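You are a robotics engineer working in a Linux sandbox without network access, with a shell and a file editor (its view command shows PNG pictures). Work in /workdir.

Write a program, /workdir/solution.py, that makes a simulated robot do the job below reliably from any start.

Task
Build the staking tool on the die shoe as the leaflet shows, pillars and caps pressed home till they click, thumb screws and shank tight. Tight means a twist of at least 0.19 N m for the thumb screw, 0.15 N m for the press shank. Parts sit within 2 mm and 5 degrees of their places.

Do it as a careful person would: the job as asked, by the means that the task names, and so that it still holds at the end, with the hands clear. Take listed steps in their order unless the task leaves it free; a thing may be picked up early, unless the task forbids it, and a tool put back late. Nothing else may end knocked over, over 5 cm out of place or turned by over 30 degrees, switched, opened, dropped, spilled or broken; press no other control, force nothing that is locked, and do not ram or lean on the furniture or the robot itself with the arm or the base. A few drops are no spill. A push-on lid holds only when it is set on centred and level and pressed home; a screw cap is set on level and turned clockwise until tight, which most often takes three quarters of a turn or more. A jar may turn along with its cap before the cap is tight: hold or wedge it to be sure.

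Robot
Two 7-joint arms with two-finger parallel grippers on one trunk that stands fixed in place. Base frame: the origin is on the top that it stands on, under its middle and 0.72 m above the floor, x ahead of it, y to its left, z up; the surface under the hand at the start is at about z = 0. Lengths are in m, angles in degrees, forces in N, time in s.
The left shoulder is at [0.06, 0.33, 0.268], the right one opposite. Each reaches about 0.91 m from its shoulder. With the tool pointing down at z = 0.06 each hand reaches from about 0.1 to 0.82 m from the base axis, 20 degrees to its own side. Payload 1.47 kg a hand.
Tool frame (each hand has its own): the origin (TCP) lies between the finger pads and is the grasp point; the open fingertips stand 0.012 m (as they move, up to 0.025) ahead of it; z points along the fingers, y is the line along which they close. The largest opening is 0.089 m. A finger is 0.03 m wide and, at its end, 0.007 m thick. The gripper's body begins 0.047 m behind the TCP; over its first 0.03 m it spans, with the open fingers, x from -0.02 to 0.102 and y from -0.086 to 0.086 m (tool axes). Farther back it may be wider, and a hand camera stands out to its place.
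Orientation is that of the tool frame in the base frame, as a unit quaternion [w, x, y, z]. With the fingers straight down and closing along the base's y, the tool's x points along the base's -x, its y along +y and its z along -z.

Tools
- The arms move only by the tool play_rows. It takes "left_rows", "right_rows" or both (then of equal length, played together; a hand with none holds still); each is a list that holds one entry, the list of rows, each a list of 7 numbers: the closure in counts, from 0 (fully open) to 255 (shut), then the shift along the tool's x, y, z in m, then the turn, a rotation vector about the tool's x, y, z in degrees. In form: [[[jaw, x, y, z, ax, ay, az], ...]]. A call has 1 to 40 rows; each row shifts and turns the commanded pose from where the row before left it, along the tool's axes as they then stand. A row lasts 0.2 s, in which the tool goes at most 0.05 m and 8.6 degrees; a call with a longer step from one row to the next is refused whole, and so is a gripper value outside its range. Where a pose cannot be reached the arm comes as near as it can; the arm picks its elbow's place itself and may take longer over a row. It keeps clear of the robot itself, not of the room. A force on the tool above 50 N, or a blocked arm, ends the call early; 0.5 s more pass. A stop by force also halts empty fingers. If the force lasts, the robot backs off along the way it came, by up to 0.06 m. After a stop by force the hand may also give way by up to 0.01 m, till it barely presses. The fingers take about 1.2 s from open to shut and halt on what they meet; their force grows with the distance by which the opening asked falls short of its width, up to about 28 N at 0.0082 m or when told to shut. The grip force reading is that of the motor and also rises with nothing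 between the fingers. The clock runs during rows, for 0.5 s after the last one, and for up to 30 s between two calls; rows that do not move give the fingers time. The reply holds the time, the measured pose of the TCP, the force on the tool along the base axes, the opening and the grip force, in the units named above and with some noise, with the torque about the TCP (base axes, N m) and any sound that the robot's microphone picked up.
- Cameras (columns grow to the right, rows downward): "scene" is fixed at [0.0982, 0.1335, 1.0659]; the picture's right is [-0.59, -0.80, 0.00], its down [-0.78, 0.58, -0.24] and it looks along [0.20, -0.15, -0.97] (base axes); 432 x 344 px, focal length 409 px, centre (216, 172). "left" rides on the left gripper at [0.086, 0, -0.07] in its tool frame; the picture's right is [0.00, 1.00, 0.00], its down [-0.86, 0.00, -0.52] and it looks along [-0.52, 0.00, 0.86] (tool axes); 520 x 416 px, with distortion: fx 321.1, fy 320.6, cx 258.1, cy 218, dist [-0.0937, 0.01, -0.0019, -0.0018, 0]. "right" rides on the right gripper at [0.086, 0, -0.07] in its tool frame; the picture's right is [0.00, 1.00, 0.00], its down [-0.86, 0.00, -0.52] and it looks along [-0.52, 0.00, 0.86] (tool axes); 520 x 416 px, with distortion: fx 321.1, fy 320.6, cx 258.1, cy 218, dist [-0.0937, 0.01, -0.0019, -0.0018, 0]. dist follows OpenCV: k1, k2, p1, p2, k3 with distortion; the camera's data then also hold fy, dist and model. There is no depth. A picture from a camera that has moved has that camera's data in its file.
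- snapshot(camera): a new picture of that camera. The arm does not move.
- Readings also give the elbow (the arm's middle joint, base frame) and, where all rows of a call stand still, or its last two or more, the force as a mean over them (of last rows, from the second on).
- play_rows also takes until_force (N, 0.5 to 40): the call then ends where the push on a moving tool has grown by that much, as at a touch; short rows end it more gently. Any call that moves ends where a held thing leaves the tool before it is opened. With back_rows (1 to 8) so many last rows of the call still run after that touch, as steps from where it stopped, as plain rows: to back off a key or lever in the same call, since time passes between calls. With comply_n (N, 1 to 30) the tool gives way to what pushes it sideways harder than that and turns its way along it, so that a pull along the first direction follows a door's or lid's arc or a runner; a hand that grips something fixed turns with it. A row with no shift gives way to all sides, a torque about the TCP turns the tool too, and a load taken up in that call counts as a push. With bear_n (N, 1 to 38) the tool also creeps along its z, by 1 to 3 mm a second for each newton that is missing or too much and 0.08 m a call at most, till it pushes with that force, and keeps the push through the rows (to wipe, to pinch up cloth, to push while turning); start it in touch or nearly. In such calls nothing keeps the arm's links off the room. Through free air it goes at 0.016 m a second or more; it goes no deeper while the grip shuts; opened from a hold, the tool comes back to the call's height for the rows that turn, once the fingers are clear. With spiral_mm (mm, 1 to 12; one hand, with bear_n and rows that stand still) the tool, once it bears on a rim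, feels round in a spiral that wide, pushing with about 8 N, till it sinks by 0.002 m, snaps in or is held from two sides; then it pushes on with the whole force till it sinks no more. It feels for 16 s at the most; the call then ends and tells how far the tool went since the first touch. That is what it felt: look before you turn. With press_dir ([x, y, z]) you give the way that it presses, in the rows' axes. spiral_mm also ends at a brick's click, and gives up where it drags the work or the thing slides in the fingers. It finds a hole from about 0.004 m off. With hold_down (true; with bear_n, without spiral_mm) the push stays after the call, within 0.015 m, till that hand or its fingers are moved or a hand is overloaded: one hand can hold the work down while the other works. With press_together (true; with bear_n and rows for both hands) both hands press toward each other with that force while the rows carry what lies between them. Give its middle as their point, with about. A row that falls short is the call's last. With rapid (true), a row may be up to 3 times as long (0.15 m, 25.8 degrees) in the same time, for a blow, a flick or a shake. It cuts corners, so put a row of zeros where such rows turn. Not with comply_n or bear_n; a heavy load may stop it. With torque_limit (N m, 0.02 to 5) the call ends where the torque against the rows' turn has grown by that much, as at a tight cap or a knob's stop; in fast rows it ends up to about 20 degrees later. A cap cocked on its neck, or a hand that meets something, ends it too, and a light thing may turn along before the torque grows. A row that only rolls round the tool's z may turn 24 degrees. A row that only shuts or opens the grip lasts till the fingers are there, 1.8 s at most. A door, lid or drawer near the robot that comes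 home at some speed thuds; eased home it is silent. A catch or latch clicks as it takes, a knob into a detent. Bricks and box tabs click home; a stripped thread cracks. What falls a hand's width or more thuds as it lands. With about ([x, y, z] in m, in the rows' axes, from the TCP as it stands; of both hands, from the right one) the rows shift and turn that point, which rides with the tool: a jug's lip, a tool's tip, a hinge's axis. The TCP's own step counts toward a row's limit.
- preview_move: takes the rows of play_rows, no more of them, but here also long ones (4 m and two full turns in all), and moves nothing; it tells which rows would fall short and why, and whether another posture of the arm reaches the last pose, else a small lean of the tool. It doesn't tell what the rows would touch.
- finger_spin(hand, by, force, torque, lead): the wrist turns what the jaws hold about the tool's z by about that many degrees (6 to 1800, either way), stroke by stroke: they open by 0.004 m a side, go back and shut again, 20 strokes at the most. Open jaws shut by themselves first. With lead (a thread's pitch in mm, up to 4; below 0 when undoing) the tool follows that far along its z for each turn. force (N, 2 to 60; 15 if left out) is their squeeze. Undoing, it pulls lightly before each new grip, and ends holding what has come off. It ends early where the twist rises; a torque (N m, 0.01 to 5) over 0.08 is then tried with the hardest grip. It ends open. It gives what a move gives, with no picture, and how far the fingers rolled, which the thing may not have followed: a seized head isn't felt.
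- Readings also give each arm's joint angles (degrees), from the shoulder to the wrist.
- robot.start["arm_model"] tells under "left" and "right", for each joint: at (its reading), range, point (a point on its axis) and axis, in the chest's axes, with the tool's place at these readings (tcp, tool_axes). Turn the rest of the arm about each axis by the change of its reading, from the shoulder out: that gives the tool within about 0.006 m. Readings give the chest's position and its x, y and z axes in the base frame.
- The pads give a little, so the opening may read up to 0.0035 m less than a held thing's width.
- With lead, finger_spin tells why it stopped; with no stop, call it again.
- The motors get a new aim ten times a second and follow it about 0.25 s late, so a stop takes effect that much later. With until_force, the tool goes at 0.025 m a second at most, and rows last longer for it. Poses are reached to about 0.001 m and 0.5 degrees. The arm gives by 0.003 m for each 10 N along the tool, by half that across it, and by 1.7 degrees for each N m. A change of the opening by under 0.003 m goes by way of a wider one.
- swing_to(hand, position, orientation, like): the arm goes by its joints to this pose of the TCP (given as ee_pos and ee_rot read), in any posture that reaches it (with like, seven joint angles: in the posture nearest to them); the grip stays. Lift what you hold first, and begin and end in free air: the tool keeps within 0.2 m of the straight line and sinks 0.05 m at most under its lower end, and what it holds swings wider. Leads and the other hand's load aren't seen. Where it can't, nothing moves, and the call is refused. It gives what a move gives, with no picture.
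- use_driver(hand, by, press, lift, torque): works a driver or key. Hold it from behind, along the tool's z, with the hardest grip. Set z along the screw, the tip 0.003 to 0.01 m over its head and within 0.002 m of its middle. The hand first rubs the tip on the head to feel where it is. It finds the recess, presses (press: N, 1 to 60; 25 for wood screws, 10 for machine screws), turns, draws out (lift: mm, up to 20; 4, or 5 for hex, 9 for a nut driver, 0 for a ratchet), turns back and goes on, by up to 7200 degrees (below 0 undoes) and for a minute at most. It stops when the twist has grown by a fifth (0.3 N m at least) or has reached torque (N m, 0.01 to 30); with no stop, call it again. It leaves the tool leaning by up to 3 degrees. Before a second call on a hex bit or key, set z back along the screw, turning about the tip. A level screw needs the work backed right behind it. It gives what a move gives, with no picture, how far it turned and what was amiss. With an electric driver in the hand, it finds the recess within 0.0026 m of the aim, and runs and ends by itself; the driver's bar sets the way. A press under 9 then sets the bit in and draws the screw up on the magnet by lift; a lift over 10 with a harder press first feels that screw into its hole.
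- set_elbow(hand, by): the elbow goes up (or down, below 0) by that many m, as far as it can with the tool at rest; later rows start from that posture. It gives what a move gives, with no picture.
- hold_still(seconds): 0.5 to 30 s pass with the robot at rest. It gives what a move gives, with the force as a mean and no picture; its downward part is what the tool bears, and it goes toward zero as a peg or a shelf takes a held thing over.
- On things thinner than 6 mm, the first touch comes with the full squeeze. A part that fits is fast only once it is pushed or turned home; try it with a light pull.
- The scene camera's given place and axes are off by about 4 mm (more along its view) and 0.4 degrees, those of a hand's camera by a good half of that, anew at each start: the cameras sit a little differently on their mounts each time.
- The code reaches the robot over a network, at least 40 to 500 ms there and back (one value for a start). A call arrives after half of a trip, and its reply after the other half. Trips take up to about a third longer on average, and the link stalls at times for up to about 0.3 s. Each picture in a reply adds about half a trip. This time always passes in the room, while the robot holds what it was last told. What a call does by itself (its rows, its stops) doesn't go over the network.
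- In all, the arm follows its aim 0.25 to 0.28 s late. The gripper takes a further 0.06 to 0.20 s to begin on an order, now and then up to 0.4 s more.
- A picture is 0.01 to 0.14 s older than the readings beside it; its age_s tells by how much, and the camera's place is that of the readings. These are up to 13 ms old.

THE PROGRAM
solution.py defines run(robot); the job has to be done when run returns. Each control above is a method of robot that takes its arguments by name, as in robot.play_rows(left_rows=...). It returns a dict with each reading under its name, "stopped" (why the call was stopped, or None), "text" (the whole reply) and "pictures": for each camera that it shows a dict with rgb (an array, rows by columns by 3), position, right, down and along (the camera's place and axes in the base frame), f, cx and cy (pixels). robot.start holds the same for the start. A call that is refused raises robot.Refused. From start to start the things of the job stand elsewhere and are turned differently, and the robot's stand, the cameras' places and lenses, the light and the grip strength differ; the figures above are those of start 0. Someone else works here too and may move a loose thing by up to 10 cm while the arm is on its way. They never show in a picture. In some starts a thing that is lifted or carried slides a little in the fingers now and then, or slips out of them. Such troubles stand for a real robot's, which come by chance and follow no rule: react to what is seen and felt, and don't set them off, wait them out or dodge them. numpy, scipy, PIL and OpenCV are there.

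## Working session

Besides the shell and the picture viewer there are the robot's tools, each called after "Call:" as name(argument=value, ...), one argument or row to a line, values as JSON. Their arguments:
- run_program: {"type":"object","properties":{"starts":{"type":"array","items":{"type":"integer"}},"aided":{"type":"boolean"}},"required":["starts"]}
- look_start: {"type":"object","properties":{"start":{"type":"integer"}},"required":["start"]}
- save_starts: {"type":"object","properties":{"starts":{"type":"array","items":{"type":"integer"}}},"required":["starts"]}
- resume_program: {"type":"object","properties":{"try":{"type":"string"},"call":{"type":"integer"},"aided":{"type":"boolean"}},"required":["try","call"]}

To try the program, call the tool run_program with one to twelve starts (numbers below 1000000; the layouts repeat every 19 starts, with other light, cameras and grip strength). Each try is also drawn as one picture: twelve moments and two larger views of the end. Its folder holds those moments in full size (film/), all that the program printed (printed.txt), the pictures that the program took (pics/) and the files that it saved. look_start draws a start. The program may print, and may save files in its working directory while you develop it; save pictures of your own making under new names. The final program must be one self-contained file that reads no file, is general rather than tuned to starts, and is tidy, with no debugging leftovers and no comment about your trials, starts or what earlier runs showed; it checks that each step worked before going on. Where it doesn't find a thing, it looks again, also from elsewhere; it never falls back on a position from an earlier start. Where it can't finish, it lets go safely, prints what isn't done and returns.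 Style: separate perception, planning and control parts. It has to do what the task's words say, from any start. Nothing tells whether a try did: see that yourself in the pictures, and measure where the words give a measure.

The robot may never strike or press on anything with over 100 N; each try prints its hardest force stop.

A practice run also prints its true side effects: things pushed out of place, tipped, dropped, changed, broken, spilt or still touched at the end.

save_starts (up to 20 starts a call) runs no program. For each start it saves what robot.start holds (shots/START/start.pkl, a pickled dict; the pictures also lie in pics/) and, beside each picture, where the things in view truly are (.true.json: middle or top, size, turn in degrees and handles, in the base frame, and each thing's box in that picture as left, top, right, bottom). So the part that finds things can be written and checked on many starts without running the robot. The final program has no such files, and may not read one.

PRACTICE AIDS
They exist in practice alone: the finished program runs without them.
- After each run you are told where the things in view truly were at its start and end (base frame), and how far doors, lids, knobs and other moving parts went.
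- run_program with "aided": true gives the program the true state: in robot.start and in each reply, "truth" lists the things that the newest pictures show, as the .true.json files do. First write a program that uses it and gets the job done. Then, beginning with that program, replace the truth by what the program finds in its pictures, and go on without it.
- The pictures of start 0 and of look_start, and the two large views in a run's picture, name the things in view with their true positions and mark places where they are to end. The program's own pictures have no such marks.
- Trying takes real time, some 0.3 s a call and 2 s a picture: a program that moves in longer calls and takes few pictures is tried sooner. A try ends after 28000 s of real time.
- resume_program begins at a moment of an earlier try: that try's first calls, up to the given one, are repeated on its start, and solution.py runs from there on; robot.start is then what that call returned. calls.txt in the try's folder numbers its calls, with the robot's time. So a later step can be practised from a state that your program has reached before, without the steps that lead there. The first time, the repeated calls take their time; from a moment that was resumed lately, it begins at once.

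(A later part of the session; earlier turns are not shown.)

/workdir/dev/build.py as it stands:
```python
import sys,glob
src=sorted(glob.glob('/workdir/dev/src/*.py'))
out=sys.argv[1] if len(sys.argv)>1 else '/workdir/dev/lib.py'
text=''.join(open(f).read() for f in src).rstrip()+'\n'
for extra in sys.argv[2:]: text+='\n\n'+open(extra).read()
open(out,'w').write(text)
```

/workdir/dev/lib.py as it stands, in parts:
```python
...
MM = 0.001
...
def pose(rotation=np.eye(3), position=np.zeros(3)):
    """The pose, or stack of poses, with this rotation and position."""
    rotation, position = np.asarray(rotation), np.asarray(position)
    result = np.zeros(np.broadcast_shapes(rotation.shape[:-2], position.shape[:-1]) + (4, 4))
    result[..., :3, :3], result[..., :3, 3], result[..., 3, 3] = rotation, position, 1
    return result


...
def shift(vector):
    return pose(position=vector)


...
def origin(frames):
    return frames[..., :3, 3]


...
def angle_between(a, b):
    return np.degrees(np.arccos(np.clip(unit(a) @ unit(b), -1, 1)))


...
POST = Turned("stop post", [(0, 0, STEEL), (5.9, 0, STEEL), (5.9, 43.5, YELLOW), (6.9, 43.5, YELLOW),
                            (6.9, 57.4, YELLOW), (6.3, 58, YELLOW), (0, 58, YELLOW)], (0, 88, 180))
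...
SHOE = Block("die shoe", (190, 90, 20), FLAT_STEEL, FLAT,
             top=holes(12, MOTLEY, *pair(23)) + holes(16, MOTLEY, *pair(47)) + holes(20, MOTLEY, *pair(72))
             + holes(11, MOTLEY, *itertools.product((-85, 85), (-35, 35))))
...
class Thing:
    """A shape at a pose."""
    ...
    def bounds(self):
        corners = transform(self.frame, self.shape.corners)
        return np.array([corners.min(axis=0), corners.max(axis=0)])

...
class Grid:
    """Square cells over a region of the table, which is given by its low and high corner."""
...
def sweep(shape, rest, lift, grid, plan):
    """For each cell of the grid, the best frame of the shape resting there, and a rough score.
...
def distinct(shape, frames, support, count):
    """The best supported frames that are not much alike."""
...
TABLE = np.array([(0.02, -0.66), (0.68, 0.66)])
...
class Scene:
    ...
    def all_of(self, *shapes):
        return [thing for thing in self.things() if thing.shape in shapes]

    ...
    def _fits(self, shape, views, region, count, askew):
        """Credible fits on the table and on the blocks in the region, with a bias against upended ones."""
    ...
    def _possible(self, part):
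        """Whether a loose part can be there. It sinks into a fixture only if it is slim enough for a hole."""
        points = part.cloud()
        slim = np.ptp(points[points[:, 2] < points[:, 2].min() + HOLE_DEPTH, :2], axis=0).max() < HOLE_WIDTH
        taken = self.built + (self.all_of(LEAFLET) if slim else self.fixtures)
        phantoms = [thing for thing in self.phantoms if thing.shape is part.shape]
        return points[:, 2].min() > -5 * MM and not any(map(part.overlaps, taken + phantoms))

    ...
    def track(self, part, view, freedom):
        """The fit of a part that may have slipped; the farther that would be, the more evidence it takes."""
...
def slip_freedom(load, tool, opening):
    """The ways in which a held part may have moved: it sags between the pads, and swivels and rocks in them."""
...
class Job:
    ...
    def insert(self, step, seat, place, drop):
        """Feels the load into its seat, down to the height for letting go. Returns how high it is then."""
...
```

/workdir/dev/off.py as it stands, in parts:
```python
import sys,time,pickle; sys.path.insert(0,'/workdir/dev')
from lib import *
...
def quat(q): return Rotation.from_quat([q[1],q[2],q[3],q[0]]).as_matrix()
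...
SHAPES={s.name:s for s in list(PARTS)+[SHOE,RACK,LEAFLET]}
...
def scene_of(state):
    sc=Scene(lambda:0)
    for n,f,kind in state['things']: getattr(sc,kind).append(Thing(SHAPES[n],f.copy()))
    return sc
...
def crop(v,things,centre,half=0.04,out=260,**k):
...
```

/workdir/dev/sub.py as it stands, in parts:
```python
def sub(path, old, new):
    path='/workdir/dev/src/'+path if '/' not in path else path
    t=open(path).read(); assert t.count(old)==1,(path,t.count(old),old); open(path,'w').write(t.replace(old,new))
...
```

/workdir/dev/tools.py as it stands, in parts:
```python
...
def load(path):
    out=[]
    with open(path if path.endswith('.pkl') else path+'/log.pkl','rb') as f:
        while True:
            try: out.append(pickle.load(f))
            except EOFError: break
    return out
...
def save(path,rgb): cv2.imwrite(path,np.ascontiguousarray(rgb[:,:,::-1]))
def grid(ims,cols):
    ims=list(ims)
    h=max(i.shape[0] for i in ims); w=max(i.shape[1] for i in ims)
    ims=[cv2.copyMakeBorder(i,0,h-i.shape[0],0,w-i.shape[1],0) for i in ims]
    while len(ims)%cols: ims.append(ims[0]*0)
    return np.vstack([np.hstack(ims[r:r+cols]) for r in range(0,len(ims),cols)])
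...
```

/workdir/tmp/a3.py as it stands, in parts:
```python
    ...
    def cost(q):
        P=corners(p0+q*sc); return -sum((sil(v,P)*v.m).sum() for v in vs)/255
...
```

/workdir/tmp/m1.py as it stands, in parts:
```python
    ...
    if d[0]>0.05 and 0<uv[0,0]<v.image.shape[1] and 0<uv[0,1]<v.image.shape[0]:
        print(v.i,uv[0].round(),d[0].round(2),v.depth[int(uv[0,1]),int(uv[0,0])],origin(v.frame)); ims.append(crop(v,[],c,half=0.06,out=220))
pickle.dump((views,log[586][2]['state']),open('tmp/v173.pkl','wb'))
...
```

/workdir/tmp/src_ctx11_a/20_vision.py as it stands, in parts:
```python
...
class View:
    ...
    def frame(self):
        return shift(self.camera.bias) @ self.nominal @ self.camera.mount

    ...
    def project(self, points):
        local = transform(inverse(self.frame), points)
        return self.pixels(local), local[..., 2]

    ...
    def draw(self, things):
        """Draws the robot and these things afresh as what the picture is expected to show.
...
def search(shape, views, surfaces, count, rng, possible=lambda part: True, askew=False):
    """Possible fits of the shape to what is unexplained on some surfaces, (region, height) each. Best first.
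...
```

View /workdir/tmp/x.png

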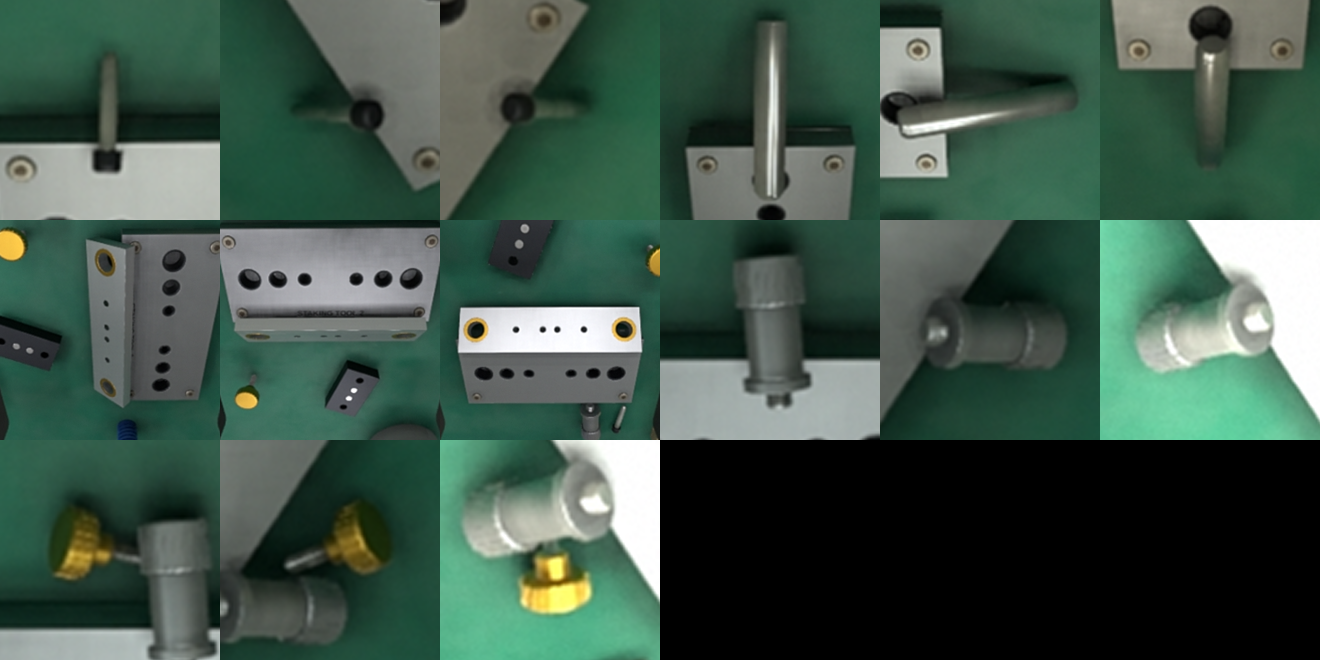

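```bash
cd /workdir; export OMP_NUM_THREADS=1 OPENBLAS_NUM_THREADS=1; sed -i 's/v.depth\[int(uv\[0,1\]),int(uv\[0,0\])\],//; s/^print(alltruth.*/print([t for t in alltruth(log,"staking punch") if t[0]<0.1])/' tmp/m1.py; python tmp/m1.py
```

```text
[array([  0.03,   0.29,   0.01,  86.  , -79.  ])]
584 [301. 312.] 0.35 [0.26 0.18 0.25]
586 [347. 296.] 0.34 [0.21 0.12 0.25]
588 [300. 311.] 0.35 [0.26 0.18 0.26]
590 [347. 296.] 0.34 [0.21 0.12 0.26]
592 [221. 275.] 0.4 [0.29 0.35 0.32]
606 [ 27. 368.] 0.66 [ 0.35 -0.51  0.26]
627 [392.  71.] 0.32 [0.03 0.17 0.35]
631 [307. 295.] 0.45 [0.35 0.51 0.25]
633 [284. 408.] 0.44 [0.47 0.29 0.25]
641 [276. 423.] 0.46 [0.28 0.69 0.25]
643 [325. 412.] 0.44 [0.2  0.7  0.25]
651 [284. 421.] 0.45 [0.49 0.29 0.26]
653 [336. 325.] 0.44 [0.37 0.36 0.32]
659 [ 17. 396.] 0.35 [0.41 0.17 0.29]
661 [471. 446.] 0.5 [ 0.56 -0.04  0.26]
720 [115. 122.] 0.33 [0.18 0.19 0.35]
723 [315. 332.] 0.45 [0.38 0.33 0.31]
534 ['post[ 340 -220   29] t0', 'post[268 103  33] t0']
542 ['post[ 340 -220   29] t0', 'post[284  88  27] t88']
562 ['post[284  88  27] t88', 'post[ 341 -221   29] t0']
570 ['post[284  88  27] t88']
602 ['post[284  88  27] t88', 'post[268 103  33] t0']
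606 ['post[284  88  27] t88', 'post[203  28   7] t88']
622 ['post[284  88  27] t88']
721 ['post[284  88  27] t88', 'post[280 -40  29] t0']
728 ['post[279 -39  29] t0']
735 []
501 [285. 150.] 0.14 [0.34 0.03 0.15]
506 [286. 154.] 0.14 [0.33 0.03 0.15]
602 [316. 243.] 0.23 [0.33 0.2  0.22]
604 [267. 258.] 0.24 [0.17 0.16 0.22]
761 [74. 15.] 0.24 [ 0.35 -0.06  0.32]
763 [127. 366.] 0.31 [ 0.39 -0.16  0.29]
765 [189. 441.] 0.34 [ 0.5  -0.16  0.29]
```

View /workdir/tmp/x.png

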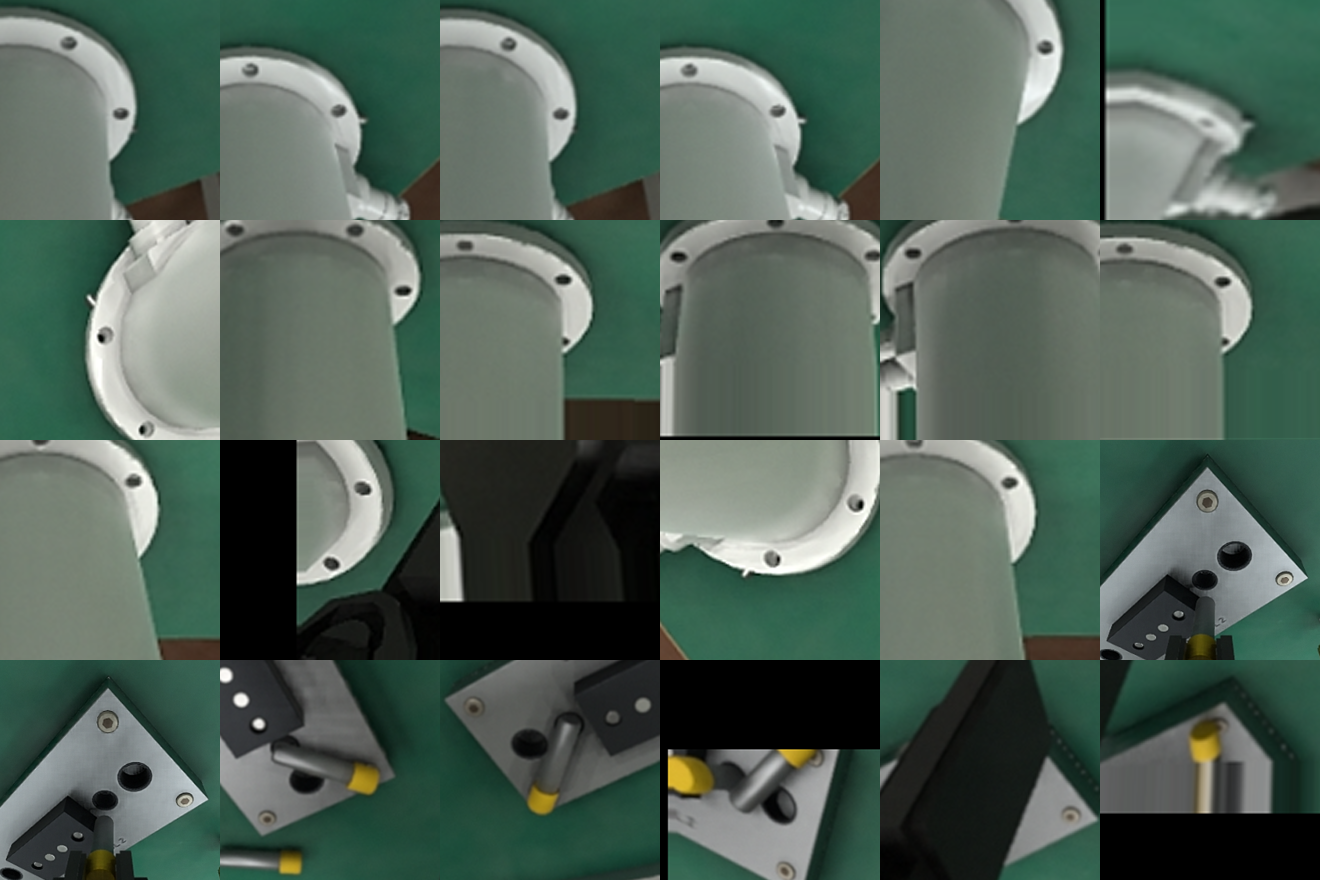

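```bash
cd /workdir; export OMP_NUM_THREADS=1 OPENBLAS_NUM_THREADS=1; cat > tmp/m2.py <<'EOF'
import sys; sys.path.insert(0,'dev')
from off import *
views,state=pickle.load(open('tmp/v188.pkl','rb')); sc=scene_of(state)
c=np.array([0.284,0.082,0.027]); ims=[]
vs=[v for v in views if 743<v.i<792]; sc.draw(vs)
for v in vs:
    uv,d=v.project(c[None])
    if d[0]>0.05 and 0<uv[0,0]<v.image.shape[1] and 0<uv[0,1]<v.image.shape[0]:
        print(v.i,uv[0].round(),d[0].round(2),origin(v.frame)); ims.append(crop(v,sc.built,c,half=0.06,out=220))
        t=[t for t in v.truth if t['name']=='stop post']
        if t: print(t)
save('tmp/x.png',grid(ims,6))
f=lambda fs:['m%.2f q%.2f %s t%.0f'%(f.merit,f.quality,(origin(f.frame)*1000).round(),angle_between(f.frame[:3,2],Z)) for f in fs[:4]]
shoe=sc.all_of(SHOE)[0]; low,high=shoe.bounds()
for rep in range(3):
    fits=search(POST,vs,[(np.array([low[:2],high[:2]]),high[2])],2,sc.rng)
    print(f(fits),[sc._possible(Thing(POST,x.frame)) for x in fits[:4]])
    print(f(sc._fits(POST,vs,TABLE,1,False)))
EOF
python tmp/m2.py; sed -n '/^def search/,/^def calibrate/p' dev/src/20_vision.py; sed -n '/^class Thing/,/^[A-Z]/p' dev/src/1*.py
```

```text
761 [74. 15.] 0.24 [ 0.35 -0.06  0.32]
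[{'name': 'stop post', 'centre': [0.268, 0.103, 0.033], 'size': [0.015, 0.015, 0.058], 'yaw': -16.0, 'tilt': 0, 'foot_top_z': [0.004, 0.062]}, {'name': 'stop post', 'centre': [0.284, 0.082, 0.027], 'size': [0.015, 0.015, 0.058], 'yaw': -124.0, 'tilt': 88, 'foot_top_z': [0.017, 0.037]}]
763 [127. 366.] 0.31 [ 0.39 -0.16  0.29]
[{'name': 'stop post', 'centre': [0.268, 0.103, 0.033], 'size': [0.015, 0.015, 0.058], 'yaw': -16.0, 'tilt': 0, 'foot_top_z': [0.004, 0.062]}, {'name': 'stop post', 'centre': [0.284, 0.082, 0.027], 'size': [0.015, 0.015, 0.058], 'yaw': -124.0, 'tilt': 88, 'foot_top_z': [0.017, 0.037]}]
765 [189. 441.] 0.34 [ 0.5  -0.16  0.29]
[{'name': 'stop post', 'centre': [0.268, 0.103, 0.033], 'size': [0.015, 0.015, 0.058], 'yaw': -16.0, 'tilt': 0, 'foot_top_z': [0.004, 0.062]}, {'name': 'stop post', 'centre': [0.284, 0.082, 0.027], 'size': [0.015, 0.015, 0.058], 'yaw': -124.0, 'tilt': 88, 'foot_top_z': [0.017, 0.037]}]
774 [392. 344.] 0.3 [0.5  0.08 0.29]
[{'name': 'stop post', 'centre': [0.268, 0.103, 0.033], 'size': [0.015, 0.015, 0.058], 'yaw': -16.0, 'tilt': 0, 'foot_top_z': [0.004, 0.062]}, {'name': 'stop post', 'centre': [0.284, 0.082, 0.027], 'size': [0.015, 0.015, 0.058], 'yaw': -124.0, 'tilt': 88, 'foot_top_z': [0.017, 0.037]}]
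776 [304. 190.] 0.26 [0.28 0.04 0.29]
[{'name': 'stop post', 'centre': [0.268, 0.103, 0.033], 'size': [0.015, 0.015, 0.058], 'yaw': -16.0, 'tilt': 0, 'foot_top_z': [0.004, 0.062]}, {'name': 'stop post', 'centre': [0.284, 0.082, 0.027], 'size': [0.015, 0.015, 0.058], 'yaw': -124.0, 'tilt': 88, 'foot_top_z': [0.017, 0.037]}]
778 [368. 353.] 0.31 [0.07 0.11 0.29]
[{'name': 'stop post', 'centre': [0.268, 0.103, 0.033], 'size': [0.015, 0.015, 0.058], 'yaw': -16.0, 'tilt': 0, 'foot_top_z': [0.004, 0.062]}, {'name': 'stop post', 'centre': [0.284, 0.082, 0.027], 'size': [0.015, 0.015, 0.058], 'yaw': -124.0, 'tilt': 88, 'foot_top_z': [0.017, 0.037]}]
['m1.50 q0.52 [284.  82.  27.] t88', 'm-0.07 q0.09 [282. 156.  27.] t88', 'm-0.18 q0.07 [302.  71.  49.] t180', 'm-0.60 q-0.04 [310. 132.  27.] t88'] [True, False, True, True]
[]
['m1.50 q0.51 [284.  82.  27.] t88', 'm-0.12 q-0.02 [276. 157.  27.] t88', 'm-0.17 q0.07 [302.  71.  49.] t180', 'm-0.61 q-0.04 [310. 132.  27.] t88'] [True, False, True, True]
[]
['m1.08 q0.42 [283.  80.  27.] t88', 'm-0.18 q0.07 [302.  71.  49.] t180', 'm-0.52 q-0.00 [297.  93.  27.] t88', 'm-0.67 q-0.05 [310. 141.  27.] t88'] [True, True, True, True]
[]
def search(shape, views, surfaces, count, rng, possible=lambda part: True, askew=False):
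    """Possible fits of the shape to what is unexplained on some surfaces, (region, height) each. Best first.

    It is taken to rest flat on them, unless it may be askew.
    """
    rests, freedom = ([*shape.leans(), *shape.rests], ANY_WAY) if askew else (shape.rests, ON_SURFACE)
    cell = np.clip(shape.radius / 14, 2 * MM, 8 * MM)
    maps = {colour: [view.unexplained(colour) for view in views] for colour in shape.colours}
    found = []
    for region, lift in surfaces:
        grid = Grid(region, cell)

        @functools.cache
        def plan(colour, layer):
            total, number = grid.gather(views, maps[colour], layer * cell)
            return np.maximum(total / (number + 0.3), 0)

        found += [sweep(shape, rest, lift, grid, plan) for rest in rests]
    frames = distinct(shape, *map(np.concatenate, zip(*found)), 20 + 10 * count)
    for keep, reach, tries in ((4 + 3 * count, 2 * cell, 14), (2 + 2 * count, 2 * cell, 40), (2 + count, cell, 40)):
        frames = np.array([frame for frame in frames if possible(Thing(shape, frame))])
        if len(frames):
            frames = distinct(shape, frames, 9 + evidence(shape, frames, views)[0], keep)
            frames = climb(shape, frames, views, freedom, reach, rng, tries * (3 if askew else 1))
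    return sorted((refine(shape, frame, views, freedom) for frame in frames), key=lambda fit: -fit.merit)


def calibrate(things, views, rng):
class Thing:
    """A shape at a pose."""
    shape: Shape
    frame: np.ndarray

    @property
    def position(self):
        return origin(self.frame)

    @property
    def axis(self):
        return self.frame[:3, 2]

    def cloud(self):
        return transform(self.frame, self.shape.cloud)

    def bounds(self):
        corners = transform(self.frame, self.shape.corners)
        return np.array([corners.min(axis=0), corners.max(axis=0)])

    def overlaps(self, other):
        """Whether a good share of it lies inside the other thing."""
        points = transform(inverse(other.frame) @ self.frame, 0.8 * self.shape.cloud)
        return np.mean(np.max([solid.depth_of(points) for solid in other.shape.solids], axis=0) > 0) > 0.2


# ==================================================================================================
# The robot's own shape
# ==================================================================================================

DOWN = pose(np.diag([-1.0, 1, -1]))
```

View /workdir/tmp/x.png

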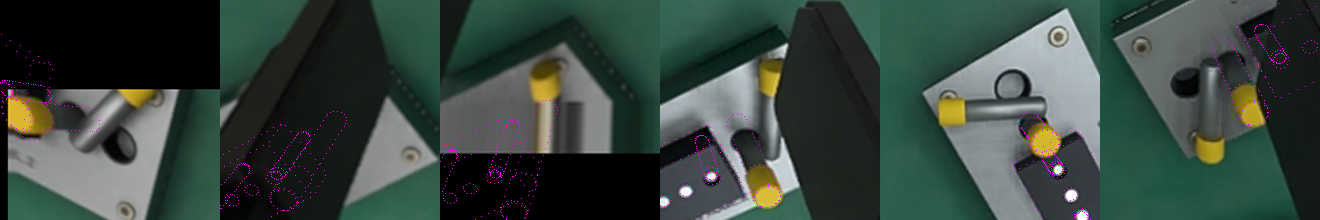

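```bash
cd /workdir; sed -n '/^def evidence/,/^def search/p' dev/src/20_vision.py
```

```text
def evidence(shape, frames, views):
    """How much the views speak for the shape at each frame, and how much of it they could see.

    Colours count where they differ from what would be seen without it, edges where they run as its
    own do. Steel that mirrors the table or the hand has no colour of its own. A full view counts about 1.
    """
    support, cover = np.zeros((2, len(frames)))
    for view in views:
        spots, depths = view.project(origin(frames))
        margin = FOCAL * shape.radius / np.maximum(depths, 0.01)
        near = (np.abs(spots - PRINCIPAL) < PRINCIPAL + margin[:, None]).all(axis=1) & (depths > 0)
        if not near.any():
            continue
        camera = inverse(view.frame)
        spun, skin_seen, edges_seen = shape.face(frames[near], origin(view.frame))
        placed = (camera @ spun).astype(np.float32)
        rotations = np.swapaxes(placed[:, :3, :3], 1, 2)
        cues = [_skin_evidence(shape, view, placed, rotations, skin_seen, camera[:3, 2])]
        if shape.outlined:
            cues.append(_edge_evidence(shape, view, placed, rotations, edges_seen))
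            support[near] -= _overflow(shape, view, placed)
        for gain, weight in cues:
            support[near] += (gain * weight).sum(axis=1) / len(cues)
            cover[near] += weight.sum(axis=1) / len(cues)
    return support, cover


def _skin_evidence(shape, view, placed, rotations, seen, up):
    skin = shape.skin
    points = transform(placed, skin.points.astype(np.float32))
    normals = skin.normals.astype(np.float32) @ rotations
    toward = -points / np.sqrt(np.einsum("nmk,nmk->nm", points, points))[..., None]
    facing = np.einsum("nmk,nmk->nm", normals, toward)
    mirrors_table = 2 * facing * (normals @ up) - toward @ up < 0.2
    mirroring = np.isin(skin.colours, (STEEL, FLAT_STEEL)) & (mirrors_table | (points[..., 2] < UNDER_HAND))
    fine, coarse, free = view.look_up(points, 2 * MM)
    codes = view.codes.take(fine)
    own, other = AGREEMENT[skin.colours, codes], AGREEMENT[view.expected.take(coarse), codes]
    weight = np.maximum(facing, 0) * (seen & free & ~mirroring) * (skin.areas / shape.mean_area)
    return own * (2 - other) - 1, weight


def _overflow(shape, view, placed):
    """The share of the shape's outline beyond which one of its colours goes on unexplained."""
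    corners = transform(placed, shape.corners.astype(np.float32))
    rim = np.take_along_axis(corners, (view.pixels(corners) @ COMPASS.T).argmax(axis=1)[..., None], axis=1)
    rim[..., :2] += COMPASS * (1 * MM + 3.5 * rim[..., 2:] / FOCAL)
    sides = np.roll(rim, -1, axis=1) - rim
    fine, coarse, free = view.look_up(rim + np.multiply.outer([0.125, 0.375, 0.625, 0.875], sides), 2 * MM)
    codes, expected = view.codes.take(fine), view.expected.take(coarse)
    own = np.max([AGREEMENT[colour].take(codes) for colour in shape.colours], axis=0)
    strange = np.maximum(own - AGREEMENT[expected, codes], 0) * (free & (expected != UNKNOWN))
    lengths = np.linalg.norm(sides[..., :2], axis=2)
    return (strange.mean(axis=0) * lengths).sum(axis=1) / lengths.sum(axis=1)


def _edge_samples(shape, placed, rotations):
    """The edge samples in the camera's frame, and their spans across the line of sight."""
    points = transform(placed, shape.edges.points.astype(np.float32))
    spans = shape.edges.spans.astype(np.float32) @ rotations
    return points, spans[..., :2] - points[..., :2] * (spans[..., 2:] / np.maximum(points[..., 2:], 0.01))


def _edge_evidence(shape, view, placed, rotations, seen):
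    points, spans = _edge_samples(shape, placed, rotations)
    fine, _, free = view.look_up(points, 2 * MM)
    du, dv = spans[..., 0], spans[..., 1]
    length = np.hypot(du, dv) + 1e-9
    edges = view.edges.reshape(-1, 2).take(fine, axis=0)
    match = (edges[..., 0] * (dv * dv - du * du) - edges[..., 1] * (2 * du * dv)) / (127 * length * length)
    return 2 * np.maximum(match, 0) - 0.35, length * (seen & free) / (6 * np.sqrt(shape.mean_area))


def climb(shape, frames, views, freedom, reach, rng, tries=14):
    """Improves each frame by random steps that shrink from the given reach to a millimetre."""
    lever = np.repeat([1, 1.2 / shape.radius], 3)
    support = evidence(shape, frames, views)[0]
    for size in np.geomspace(reach, 1 * MM, np.linalg.matrix_rank(freedom) + 1):
        steps = rng.normal(size=(len(frames), tries, 6)) * rng.uniform(size=(len(frames), tries, 6)) ** 1.5
        trials = nudge(frames[:, None], (steps @ freedom.T) * lever * 1.3 * size)
        scores = evidence(shape, trials.reshape(-1, 4, 4), views)[0].reshape(len(frames), tries)
        best = np.arange(len(frames)), scores.argmax(axis=1)
        frames = np.where((scores[best] > support)[:, None, None], trials[best], frames)
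        support = np.maximum(scores[best], support)
    return frames


def edge_equations(shape, frame, view, reach, tolerance=2 * MM):
    """Matches the shape's edges with the picture's, up to reach pixels off.

    Returns weighted linear equations for a nudge of the shape and for a change of the camera's mount
    and bias, and the misses in pixels that they are to make good.
    """
    camera = view.frame
    spun, _, seen = shape.face(frame[None], origin(camera))
    placed = inverse(camera) @ spun
    points, spans = (array[0] for array in _edge_samples(shape, placed, np.swapaxes(placed[:, :3, :3], 1, 2)))
    keep = seen[0] & view.look_up(points, tolerance)[2]
    points, spans = points[keep], spans[keep]
    if not len(points):
        return np.zeros((0, 6)), np.zeros((0, 9)), np.zeros(0)
    normals = unit(spans[:, ::-1] * [-1, 1])
    offsets = np.arange(-reach - 1.5, reach + 1.6, 0.5)
    spots = (view.pixels(points)[:, None] + offsets[:, None] * normals[:, None]).astype(np.float32)
    along = (normals[:, None, ::-1] * [-1, 1]).astype(np.float32)
    lines = sum(cv2.remap(view.image, spots + step * along, None, cv2.INTER_CUBIC) * view.gains for step in (-1, 0, 1))
    slopes = np.linalg.norm(lines[:, 4:] + lines[:, 3:-1] - lines[:, 1:-3] - lines[:, :-4], axis=2) / 9
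    before, middle, after = slopes[:, :-2], slopes[:, 1:-1], slopes[:, 2:]
    offsets = offsets[3:-3]
    appeal = np.sqrt(middle) * ((middle >= before) & (middle > after)) / (1 + (1.5 * offsets / reach) ** 2)
    best = np.arange(len(points)), appeal.argmax(axis=1)
    bend = np.minimum(before[best] - 2 * middle[best] + after[best], -1e-6)
    misses = offsets[best[1]] + np.clip(0.25 * (before[best] - after[best]) / bend, -0.25, 0.25)
    extent = FOCAL * np.linalg.norm(spans, axis=1) / points[:, 2]
    weights = (appeal[best] > 0) * middle[best] ** 2 / (middle[best] ** 2 + 16) * np.minimum(extent / 8, 1)
    weights = np.sqrt(weights) / (1 + (2.5 * misses / reach) ** 2)
    pulls = FOCAL * np.c_[normals, -(normals * points[:, :2]).sum(axis=1) / points[:, 2]] / points[:, 2:]
    turns = np.cross(points - origin(placed[0]), pulls)
    for_shape = np.c_[pulls @ camera[:3, :3].T, turns @ camera[:3, :3].T]
    for_camera = -np.c_[pulls, np.cross(points, pulls), for_shape[:, :3]]
    return for_shape * weights[:, None], for_camera * weights[:, None], misses * weights


def scaled(freedom, shape, distance):
    """The twists by which a shape moves about this far in each way that it is free to."""
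    return freedom * np.repeat([distance, distance / shape.radius], 3)[:, None]


def refine(shape, frame, views, freedom, doubt=3 * MM, moved=np.zeros(6)):
    """Settles a frame that is nearly right, or is so once moved by so many doubts, on the edges in the views."""
    spread = scaled(freedom, shape, doubt)
    for reach in (4, 3, 2, 2, 1.5):
        equations = [edge_equations(shape, nudge(frame, spread @ moved), view, reach) for view in views]
        slopes = np.vstack([equation[0] for equation in equations]) @ spread
        misses = np.concatenate([equation[2] for equation in equations])
        moved = moved + np.linalg.solve(slopes.T @ slopes + np.eye(6), slopes.T @ misses - moved)
    return rate(shape, nudge(frame, spread @ moved), views)


def rate(shape, frame, views):
    support, cover = (value[0] for value in evidence(shape, frame[None], views))
    return Fit(frame, support - 0.15 * cover, support / (cover + 0.1))


def sweep(shape, rest, lift, grid, plan):
    """For each cell of the grid, the best frame of the shape resting there, and a rough score.

    The score sets what is seen of the shape from above against the margin around it.
    plan(colour, layer) gives the unexplained colour of each cell, so many cells above the table.
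    """
    laid = shift(Z * (lift + shape.depth_below(rest))) @ rest
    spun, seen, _ = shape.face(laid[None], Z)
    points, upward = transform(spun[0], shape.skin.points), shape.skin.normals @ spun[0, 2, :3]
    top = seen[0] & (upward > 0.45) & (shape.skin.colours != MAT)
    points, weights = points[top], (upward * shape.skin.areas)[top]
    layers = np.c_[shape.skin.colours[top], np.round((points[:, 2].max() - points[:, 2]) / (4 * grid.cell))]
    outline = transform(laid, shape.corners)[:, :2]
    rim = outline[(outline @ COMPASS.T).argmax(axis=0)] + COMPASS * (2 * MM + grid.cell)
    sides = np.roll(rim, -1, axis=0) - rim
    margin = (rim + np.multiply.outer(midpoints(6, 1), sides)).reshape(-1, 2)
    lengths = np.tile(np.linalg.norm(sides, axis=1), 6)
    beside = layers[cKDTree(points[:, :2]).query(margin)[1]]
    lengths *= 1.3 * shape.outlined / lengths.sum()
    terms = []
    for layer in np.unique(layers, axis=0):
        inside, outside = (layers == layer).all(axis=1), (beside == layer).all(axis=1)
        if weights[inside].sum() > 0.05 * weights.sum():
            terms.append((plan(int(layer[0]), round(points[inside, 2].mean() / grid.cell)),
                          np.vstack([points[inside, :2], margin[outside]]),
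                          np.r_[weights[inside] / weights.sum(), -lengths[outside]]))
    yaws = shape.yaws(rest)
    half = int(np.linalg.norm(margin, axis=1).max() / grid.cell) + 2
    scores = np.zeros((len(yaws), *grid.size), np.float32)
    for (score, spin), (colours, spots, shares) in itertools.product(zip(scores, turn(Z, yaws)), terms):
        kernel = np.zeros((2 * half + 1, 2 * half + 1), np.float32)
        np.add.at(kernel, tuple(np.round(spots @ spin[:2, :2].T / grid.cell).astype(int).T + half), shares)
        score += cv2.filter2D(colours, -1, kernel, borderType=cv2.BORDER_CONSTANT)
    best = scores.max(axis=0)
    peaks = np.nonzero((best > 0.05) & (best == cv2.dilate(best, np.ones((5, 5), np.uint8))))
    return shift(grid.points(np.transpose(peaks), 0)) @ turn(Z, yaws[scores[:, *peaks].argmax(axis=0)]) @ laid, best[peaks]


def distinct(shape, frames, support, count):
    """The best supported frames that are not much alike."""
    marks = transform(frames, np.array([Z if isinstance(shape, Turned) else X + Y, np.zeros(3)]) * shape.radius)
    chosen, left = [], support > 0
    while left.any() and len(chosen) < count:
        chosen.append(np.where(left, support, -np.inf).argmax())
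        left &= np.linalg.norm(marks - marks[chosen[-1]], axis=2).max(axis=1) > 0.6 * shape.radius
    return frames[chosen]


def search(shape, views, surfaces, count, rng, possible=lambda part: True, askew=False):
```

```bash
cd /workdir; export OMP_NUM_THREADS=1 OPENBLAS_NUM_THREADS=1; cp dev/lib.py tmp/lib_old.py; cat > tmp/e2.py <<'EOF'
import sys; sys.path.insert(0,'/workdir/dev')
from sub import sub, cut
V='20_vision.py'
sub(V,'''    found = []
    for region, lift in surfaces:
        grid = Grid(region, cell)
''','''    starts = []
    for region, lift in surfaces:
        grid = Grid(region, cell)
''')
sub(V,'''        found += [sweep(shape, rest, lift, grid, plan) for rest in rests]
    frames = distinct(shape, *map(np.concatenate, zip(*found)), 20 + 10 * count)
''','''        found = [sweep(shape, rest, lift, grid, plan) for rest in rests]
        starts.append(distinct(shape, *map(np.concatenate, zip(*found)), 20 + 10 * count))
    frames = np.concatenate(starts)
''')
EOF
python tmp/e2.py; python dev/build.py; sed -i 's/^save(.*//; /^for v in vs:/,/if t: print/d' tmp/m2.py; python tmp/m2.py
cat > tmp/m3.py <<'EOF'
import sys; sys.path.insert(0,'dev')
from off import *
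import lib
views,state=pickle.load(open('tmp/v188.pkl','rb'))
ims=[]
for v in views[:2]:
    sc=scene_of(v.state); name,lf=v.state['load']; load_=Thing(SHAPES[name],lf)
    tool=shift(v.state['cams'][v.side][1])@pose(quat(v.last[v.side+'_ee_rot']),v.last[v.side+'_ee_pos'])
    part=Thing(POST,tool@lf); t=[t for t in v.truth if t['name']==name]; print(v.i,t)
    for slip in (2,4,6):
        lib.SLIP=slip*MM
        for rep in range(2):
            fit=sc.track(part,v,slip_freedom(load_,tool,v.last[v.side+'_opening']))
            print(slip,'m%.2f q%.2f'%(fit.merit,fit.quality),origin(fit.frame)*1000,'tilt %.1f'%angle_between(fit.frame[:3,2],Z))
        ims.append(crop(v,[Thing(POST,fit.frame)],part.position,half=0.04,out=300))
save('tmp/x.png',grid(ims,3))
EOF
python tmp/m3.py
```

```text
['m1.50 q0.52 [284.  82.  27.] t88', 'm-0.07 q0.09 [282. 156.  27.] t88', 'm-0.18 q0.07 [302.  71.  49.] t180', 'm-0.60 q-0.04 [310. 132.  27.] t88'] [True, False, True, True]
['m1.50 q0.52 [284.  82.  27.] t88']
['m1.50 q0.51 [284.  82.  27.] t88', 'm-0.12 q-0.02 [276. 157.  27.] t88', 'm-0.17 q0.07 [302.  71.  49.] t180', 'm-0.61 q-0.04 [310. 132.  27.] t88'] [True, False, True, True]
['m1.49 q0.51 [284.  82.  27.] t88']
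['m1.08 q0.42 [283.  80.  27.] t88', 'm-0.18 q0.07 [302.  71.  49.] t180', 'm-0.52 q-0.00 [297.  93.  27.] t88', 'm-0.67 q-0.05 [310. 141.  27.] t88'] [True, True, True, True]
['m1.49 q0.51 [284.  82.  27.] t88']
501 [{'name': 'stop post', 'centre': [0.341, -0.222, 0.029], 'size': [0.015, 0.015, 0.058], 'yaw': -132.0, 'tilt': 0, 'foot_top_z': [0.0, 0.058]}, {'name': 'stop post', 'centre': [0.267, 0.104, 0.059], 'size': [0.015, 0.015, 0.058], 'yaw': 154.0, 'tilt': 15, 'foot_top_z': [0.029, 0.09]}]
2 m-0.06 q0.06 [267.46 103.55  55.71] tilt 0.9
2 m-0.08 q0.04 [267.07 103.88  56.3 ] tilt 1.5
4 m-0.03 q0.09 [266.8  104.22  56.21] tilt 2.4
4 m0.01 q0.14 [264.92 105.92  55.85] tilt 7.6
6 m0.07 q0.22 [265.4  105.71  56.03] tilt 7.1
6 m-0.06 q0.05 [268.43 102.57  56.21] tilt 3.3
506 [{'name': 'stop post', 'centre': [0.341, -0.222, 0.029], 'size': [0.015, 0.015, 0.058], 'yaw': -132.0, 'tilt': 0, 'foot_top_z': [0.0, 0.058]}, {'name': 'stop post', 'centre': [0.266, 0.105, 0.056], 'size': [0.015, 0.015, 0.058], 'yaw': 154.0, 'tilt': 17, 'foot_top_z': [0.025, 0.087]}]
2 m-0.01 q0.12 [266.76 104.33  52.34] tilt 0.5
2 m0.01 q0.14 [266.75 104.32  52.23] tilt 0.5
4 m0.01 q0.14 [266.64 104.43  52.21] tilt 0.8
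4 m0.02 q0.15 [266.85 104.33  52.18] tilt 0.6
6 m0.02 q0.15 [266.34 104.81  52.28] tilt 1.9
6 m0.12 q0.29 [262.11 109.17  52.34] tilt 15.1
```

View /workdir/tmp/x.png

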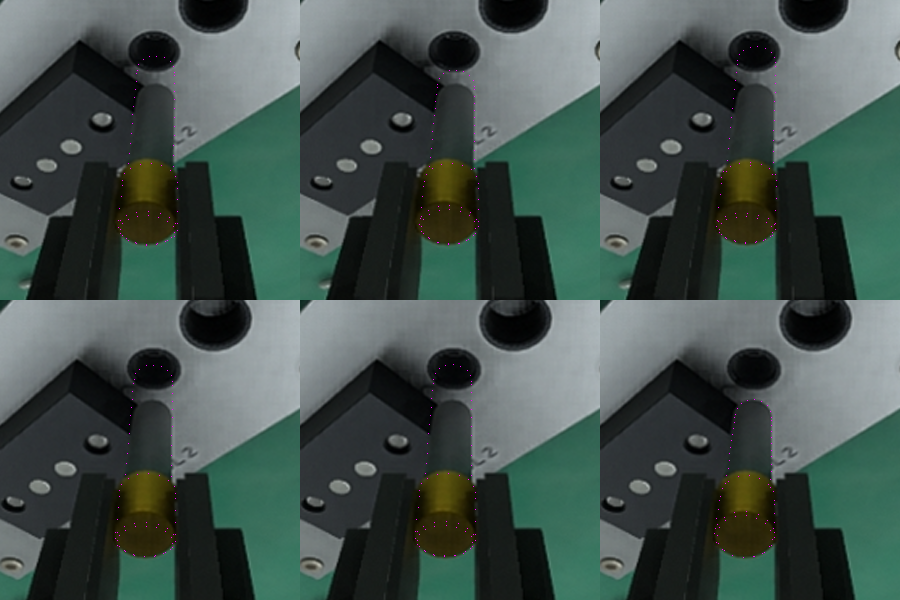

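```bash
cd /workdir; cat > tmp/m4.py <<'EOF'
import glob,re,collections
stats=collections.defaultdict(list); low=collections.defaultdict(list)
for f in sorted(glob.glob('runs/0*/out.txt')):
    run=f.split('/')[1]
    if int(run[:3])<25: continue
    L=open(f).read().split('\n'); drop=0; name='?'; qs=[]
    for i,l in enumerate(L):
        if m:=re.search(r'transfer cost.*drop([\d.]+)',l): drop=float(m[1])
        if 'pick opening' in l: qs=[]
        if m:=re.search(r'track (\w+) q(-?[\d.]+) .*?(tilt (\d+)/(\d+))?$',l): name=m[1]; qs.append((float(m[2]),m[4],m[5]))
        if m:=re.search(r'insert height (-?[\d.]+)',l):
            nxt=next((x for x in L[i+1:i+8] if 'Done' in x or 'ok False' in x or 'Trouble' in x),'?')
            ok='Done' in nxt
            h=float(m[1])-drop
            if abs(h)>2.5 or not ok: stats[name].append((run[:3]+run[9:],round(h,1),drop,ok,qs[0][0] if qs else None))
            if qs and qs[0][0]<0.2: low[name].append((run[:3]+run[9:],qs[0],ok))
            stats['n_'+name].append(0)
for k,v in sorted(stats.items()): print(k,len(v) if k[:2]=='n_' else v)
print()
for k,v in low.items(): print(k,v)
EOF
python tmp/m4.py | cut -c1-1500
```

```text
block [('0292', -4.9, 5.0, True, 0.75), ('03126', -5.6, 5.0, True, 0.75), ('032128', -7.3, 8.0, True, 0.73), ('034114', -6.0, 5.0, True, 0.89), ('040137', -7.9, 8.0, True, 0.79)]
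cap [('02714', -5.0, 0.0, True, 0.72), ('02717', -5.0, 0.0, True, 0.64), ('02917', -5.0, 0.0, True, 0.71), ('040177', -0.1, 0.0, False, 0.8)]
n_block 35
n_cap 51
n_pillar 66
n_pin 70
n_plate 59
n_post 71
n_punch 60
n_screw 51
n_shank 26
n_spring 66
pillar [('02919', -5.0, 0.0, True, 0.58)]
plate [('02717', -0.5, 0.0, False, 0.96), ('03122', -20.6, 20.0, True, 1.06), ('03123', 0.3, 0.0, False, 0.99), ('040177', -20.7, 20.0, True, 0.99), ('040183', -14.3, 13.5, True, 1.03)]
post [('02917', 10.7, 0.0, False, 0.15), ('02918', -3.4, 3.0, True, 0.33), ('02918', -3.2, 3.0, True, 0.19), ('040188', 12.0, 0.0, False, 0.05), ('040188', -5.0, 0.0, False, 0.33)]
punch [('0272', 16.9, 1.8, True, 0.53), ('0292', 11.6, 20.0, False, 0.66), ('03131', 0.0, 18.8, False, 0.18), ('040183', 18.7, 1.3, False, 0.36)]
shank [('02714', -5.0, 0.0, True, 0.51), ('02919', -5.0, 0.0, True, 0.62), ('02920', -5.0, 0.0, True, 0.64), ('03127', -5.0, 0.0, True, 0.55), ('03137', -5.0, 0.0, True, 0.58), ('040171', -5.0, 0.0, True, 0.51)]
spring [('02710', 26.8, 10.0, True, 0.68), ('02712', -5.0, 0.0, True, 0.72), ('02918', -5.0, 0.0, True, 0.65), ('03123', -5.0, 0.0, True, 0.73)]

pin [('02710', (0.19, '2', '1'), True), ('02714', (0.17, '2', '1'), True), ('0295', (0.16, '1', '1'), True), ('03126', (0.08, '0', '0'), True), ('03126', (0.19, '3', '0'), True), ('032128', (0.18, '2', '1'), True), ('040137', (0.17, '0', '2'), True)]
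punch [('0274', (-0.13, '1', '1'), True), ('03131', (0.18, '1', '45'), False)]
post [('0276', (0.17, '0', '0'), True), ('02917', (0.15, '1', '10'), False), ('02918', (0.19, '1', '1'), True), ('034114', (0.17, '0', '1'), True), ('040171', (0.13, '1', '1'), True), ('040173', (0.13, '1', '1'), True), ('040177', (0.14, '1', '0'), True), ('040183', (0.15, '1', '1'), True), ('040188', (0.05, '1', '15'), False)]
screw [('03128', (0.12, '2', '1'), True)]
```

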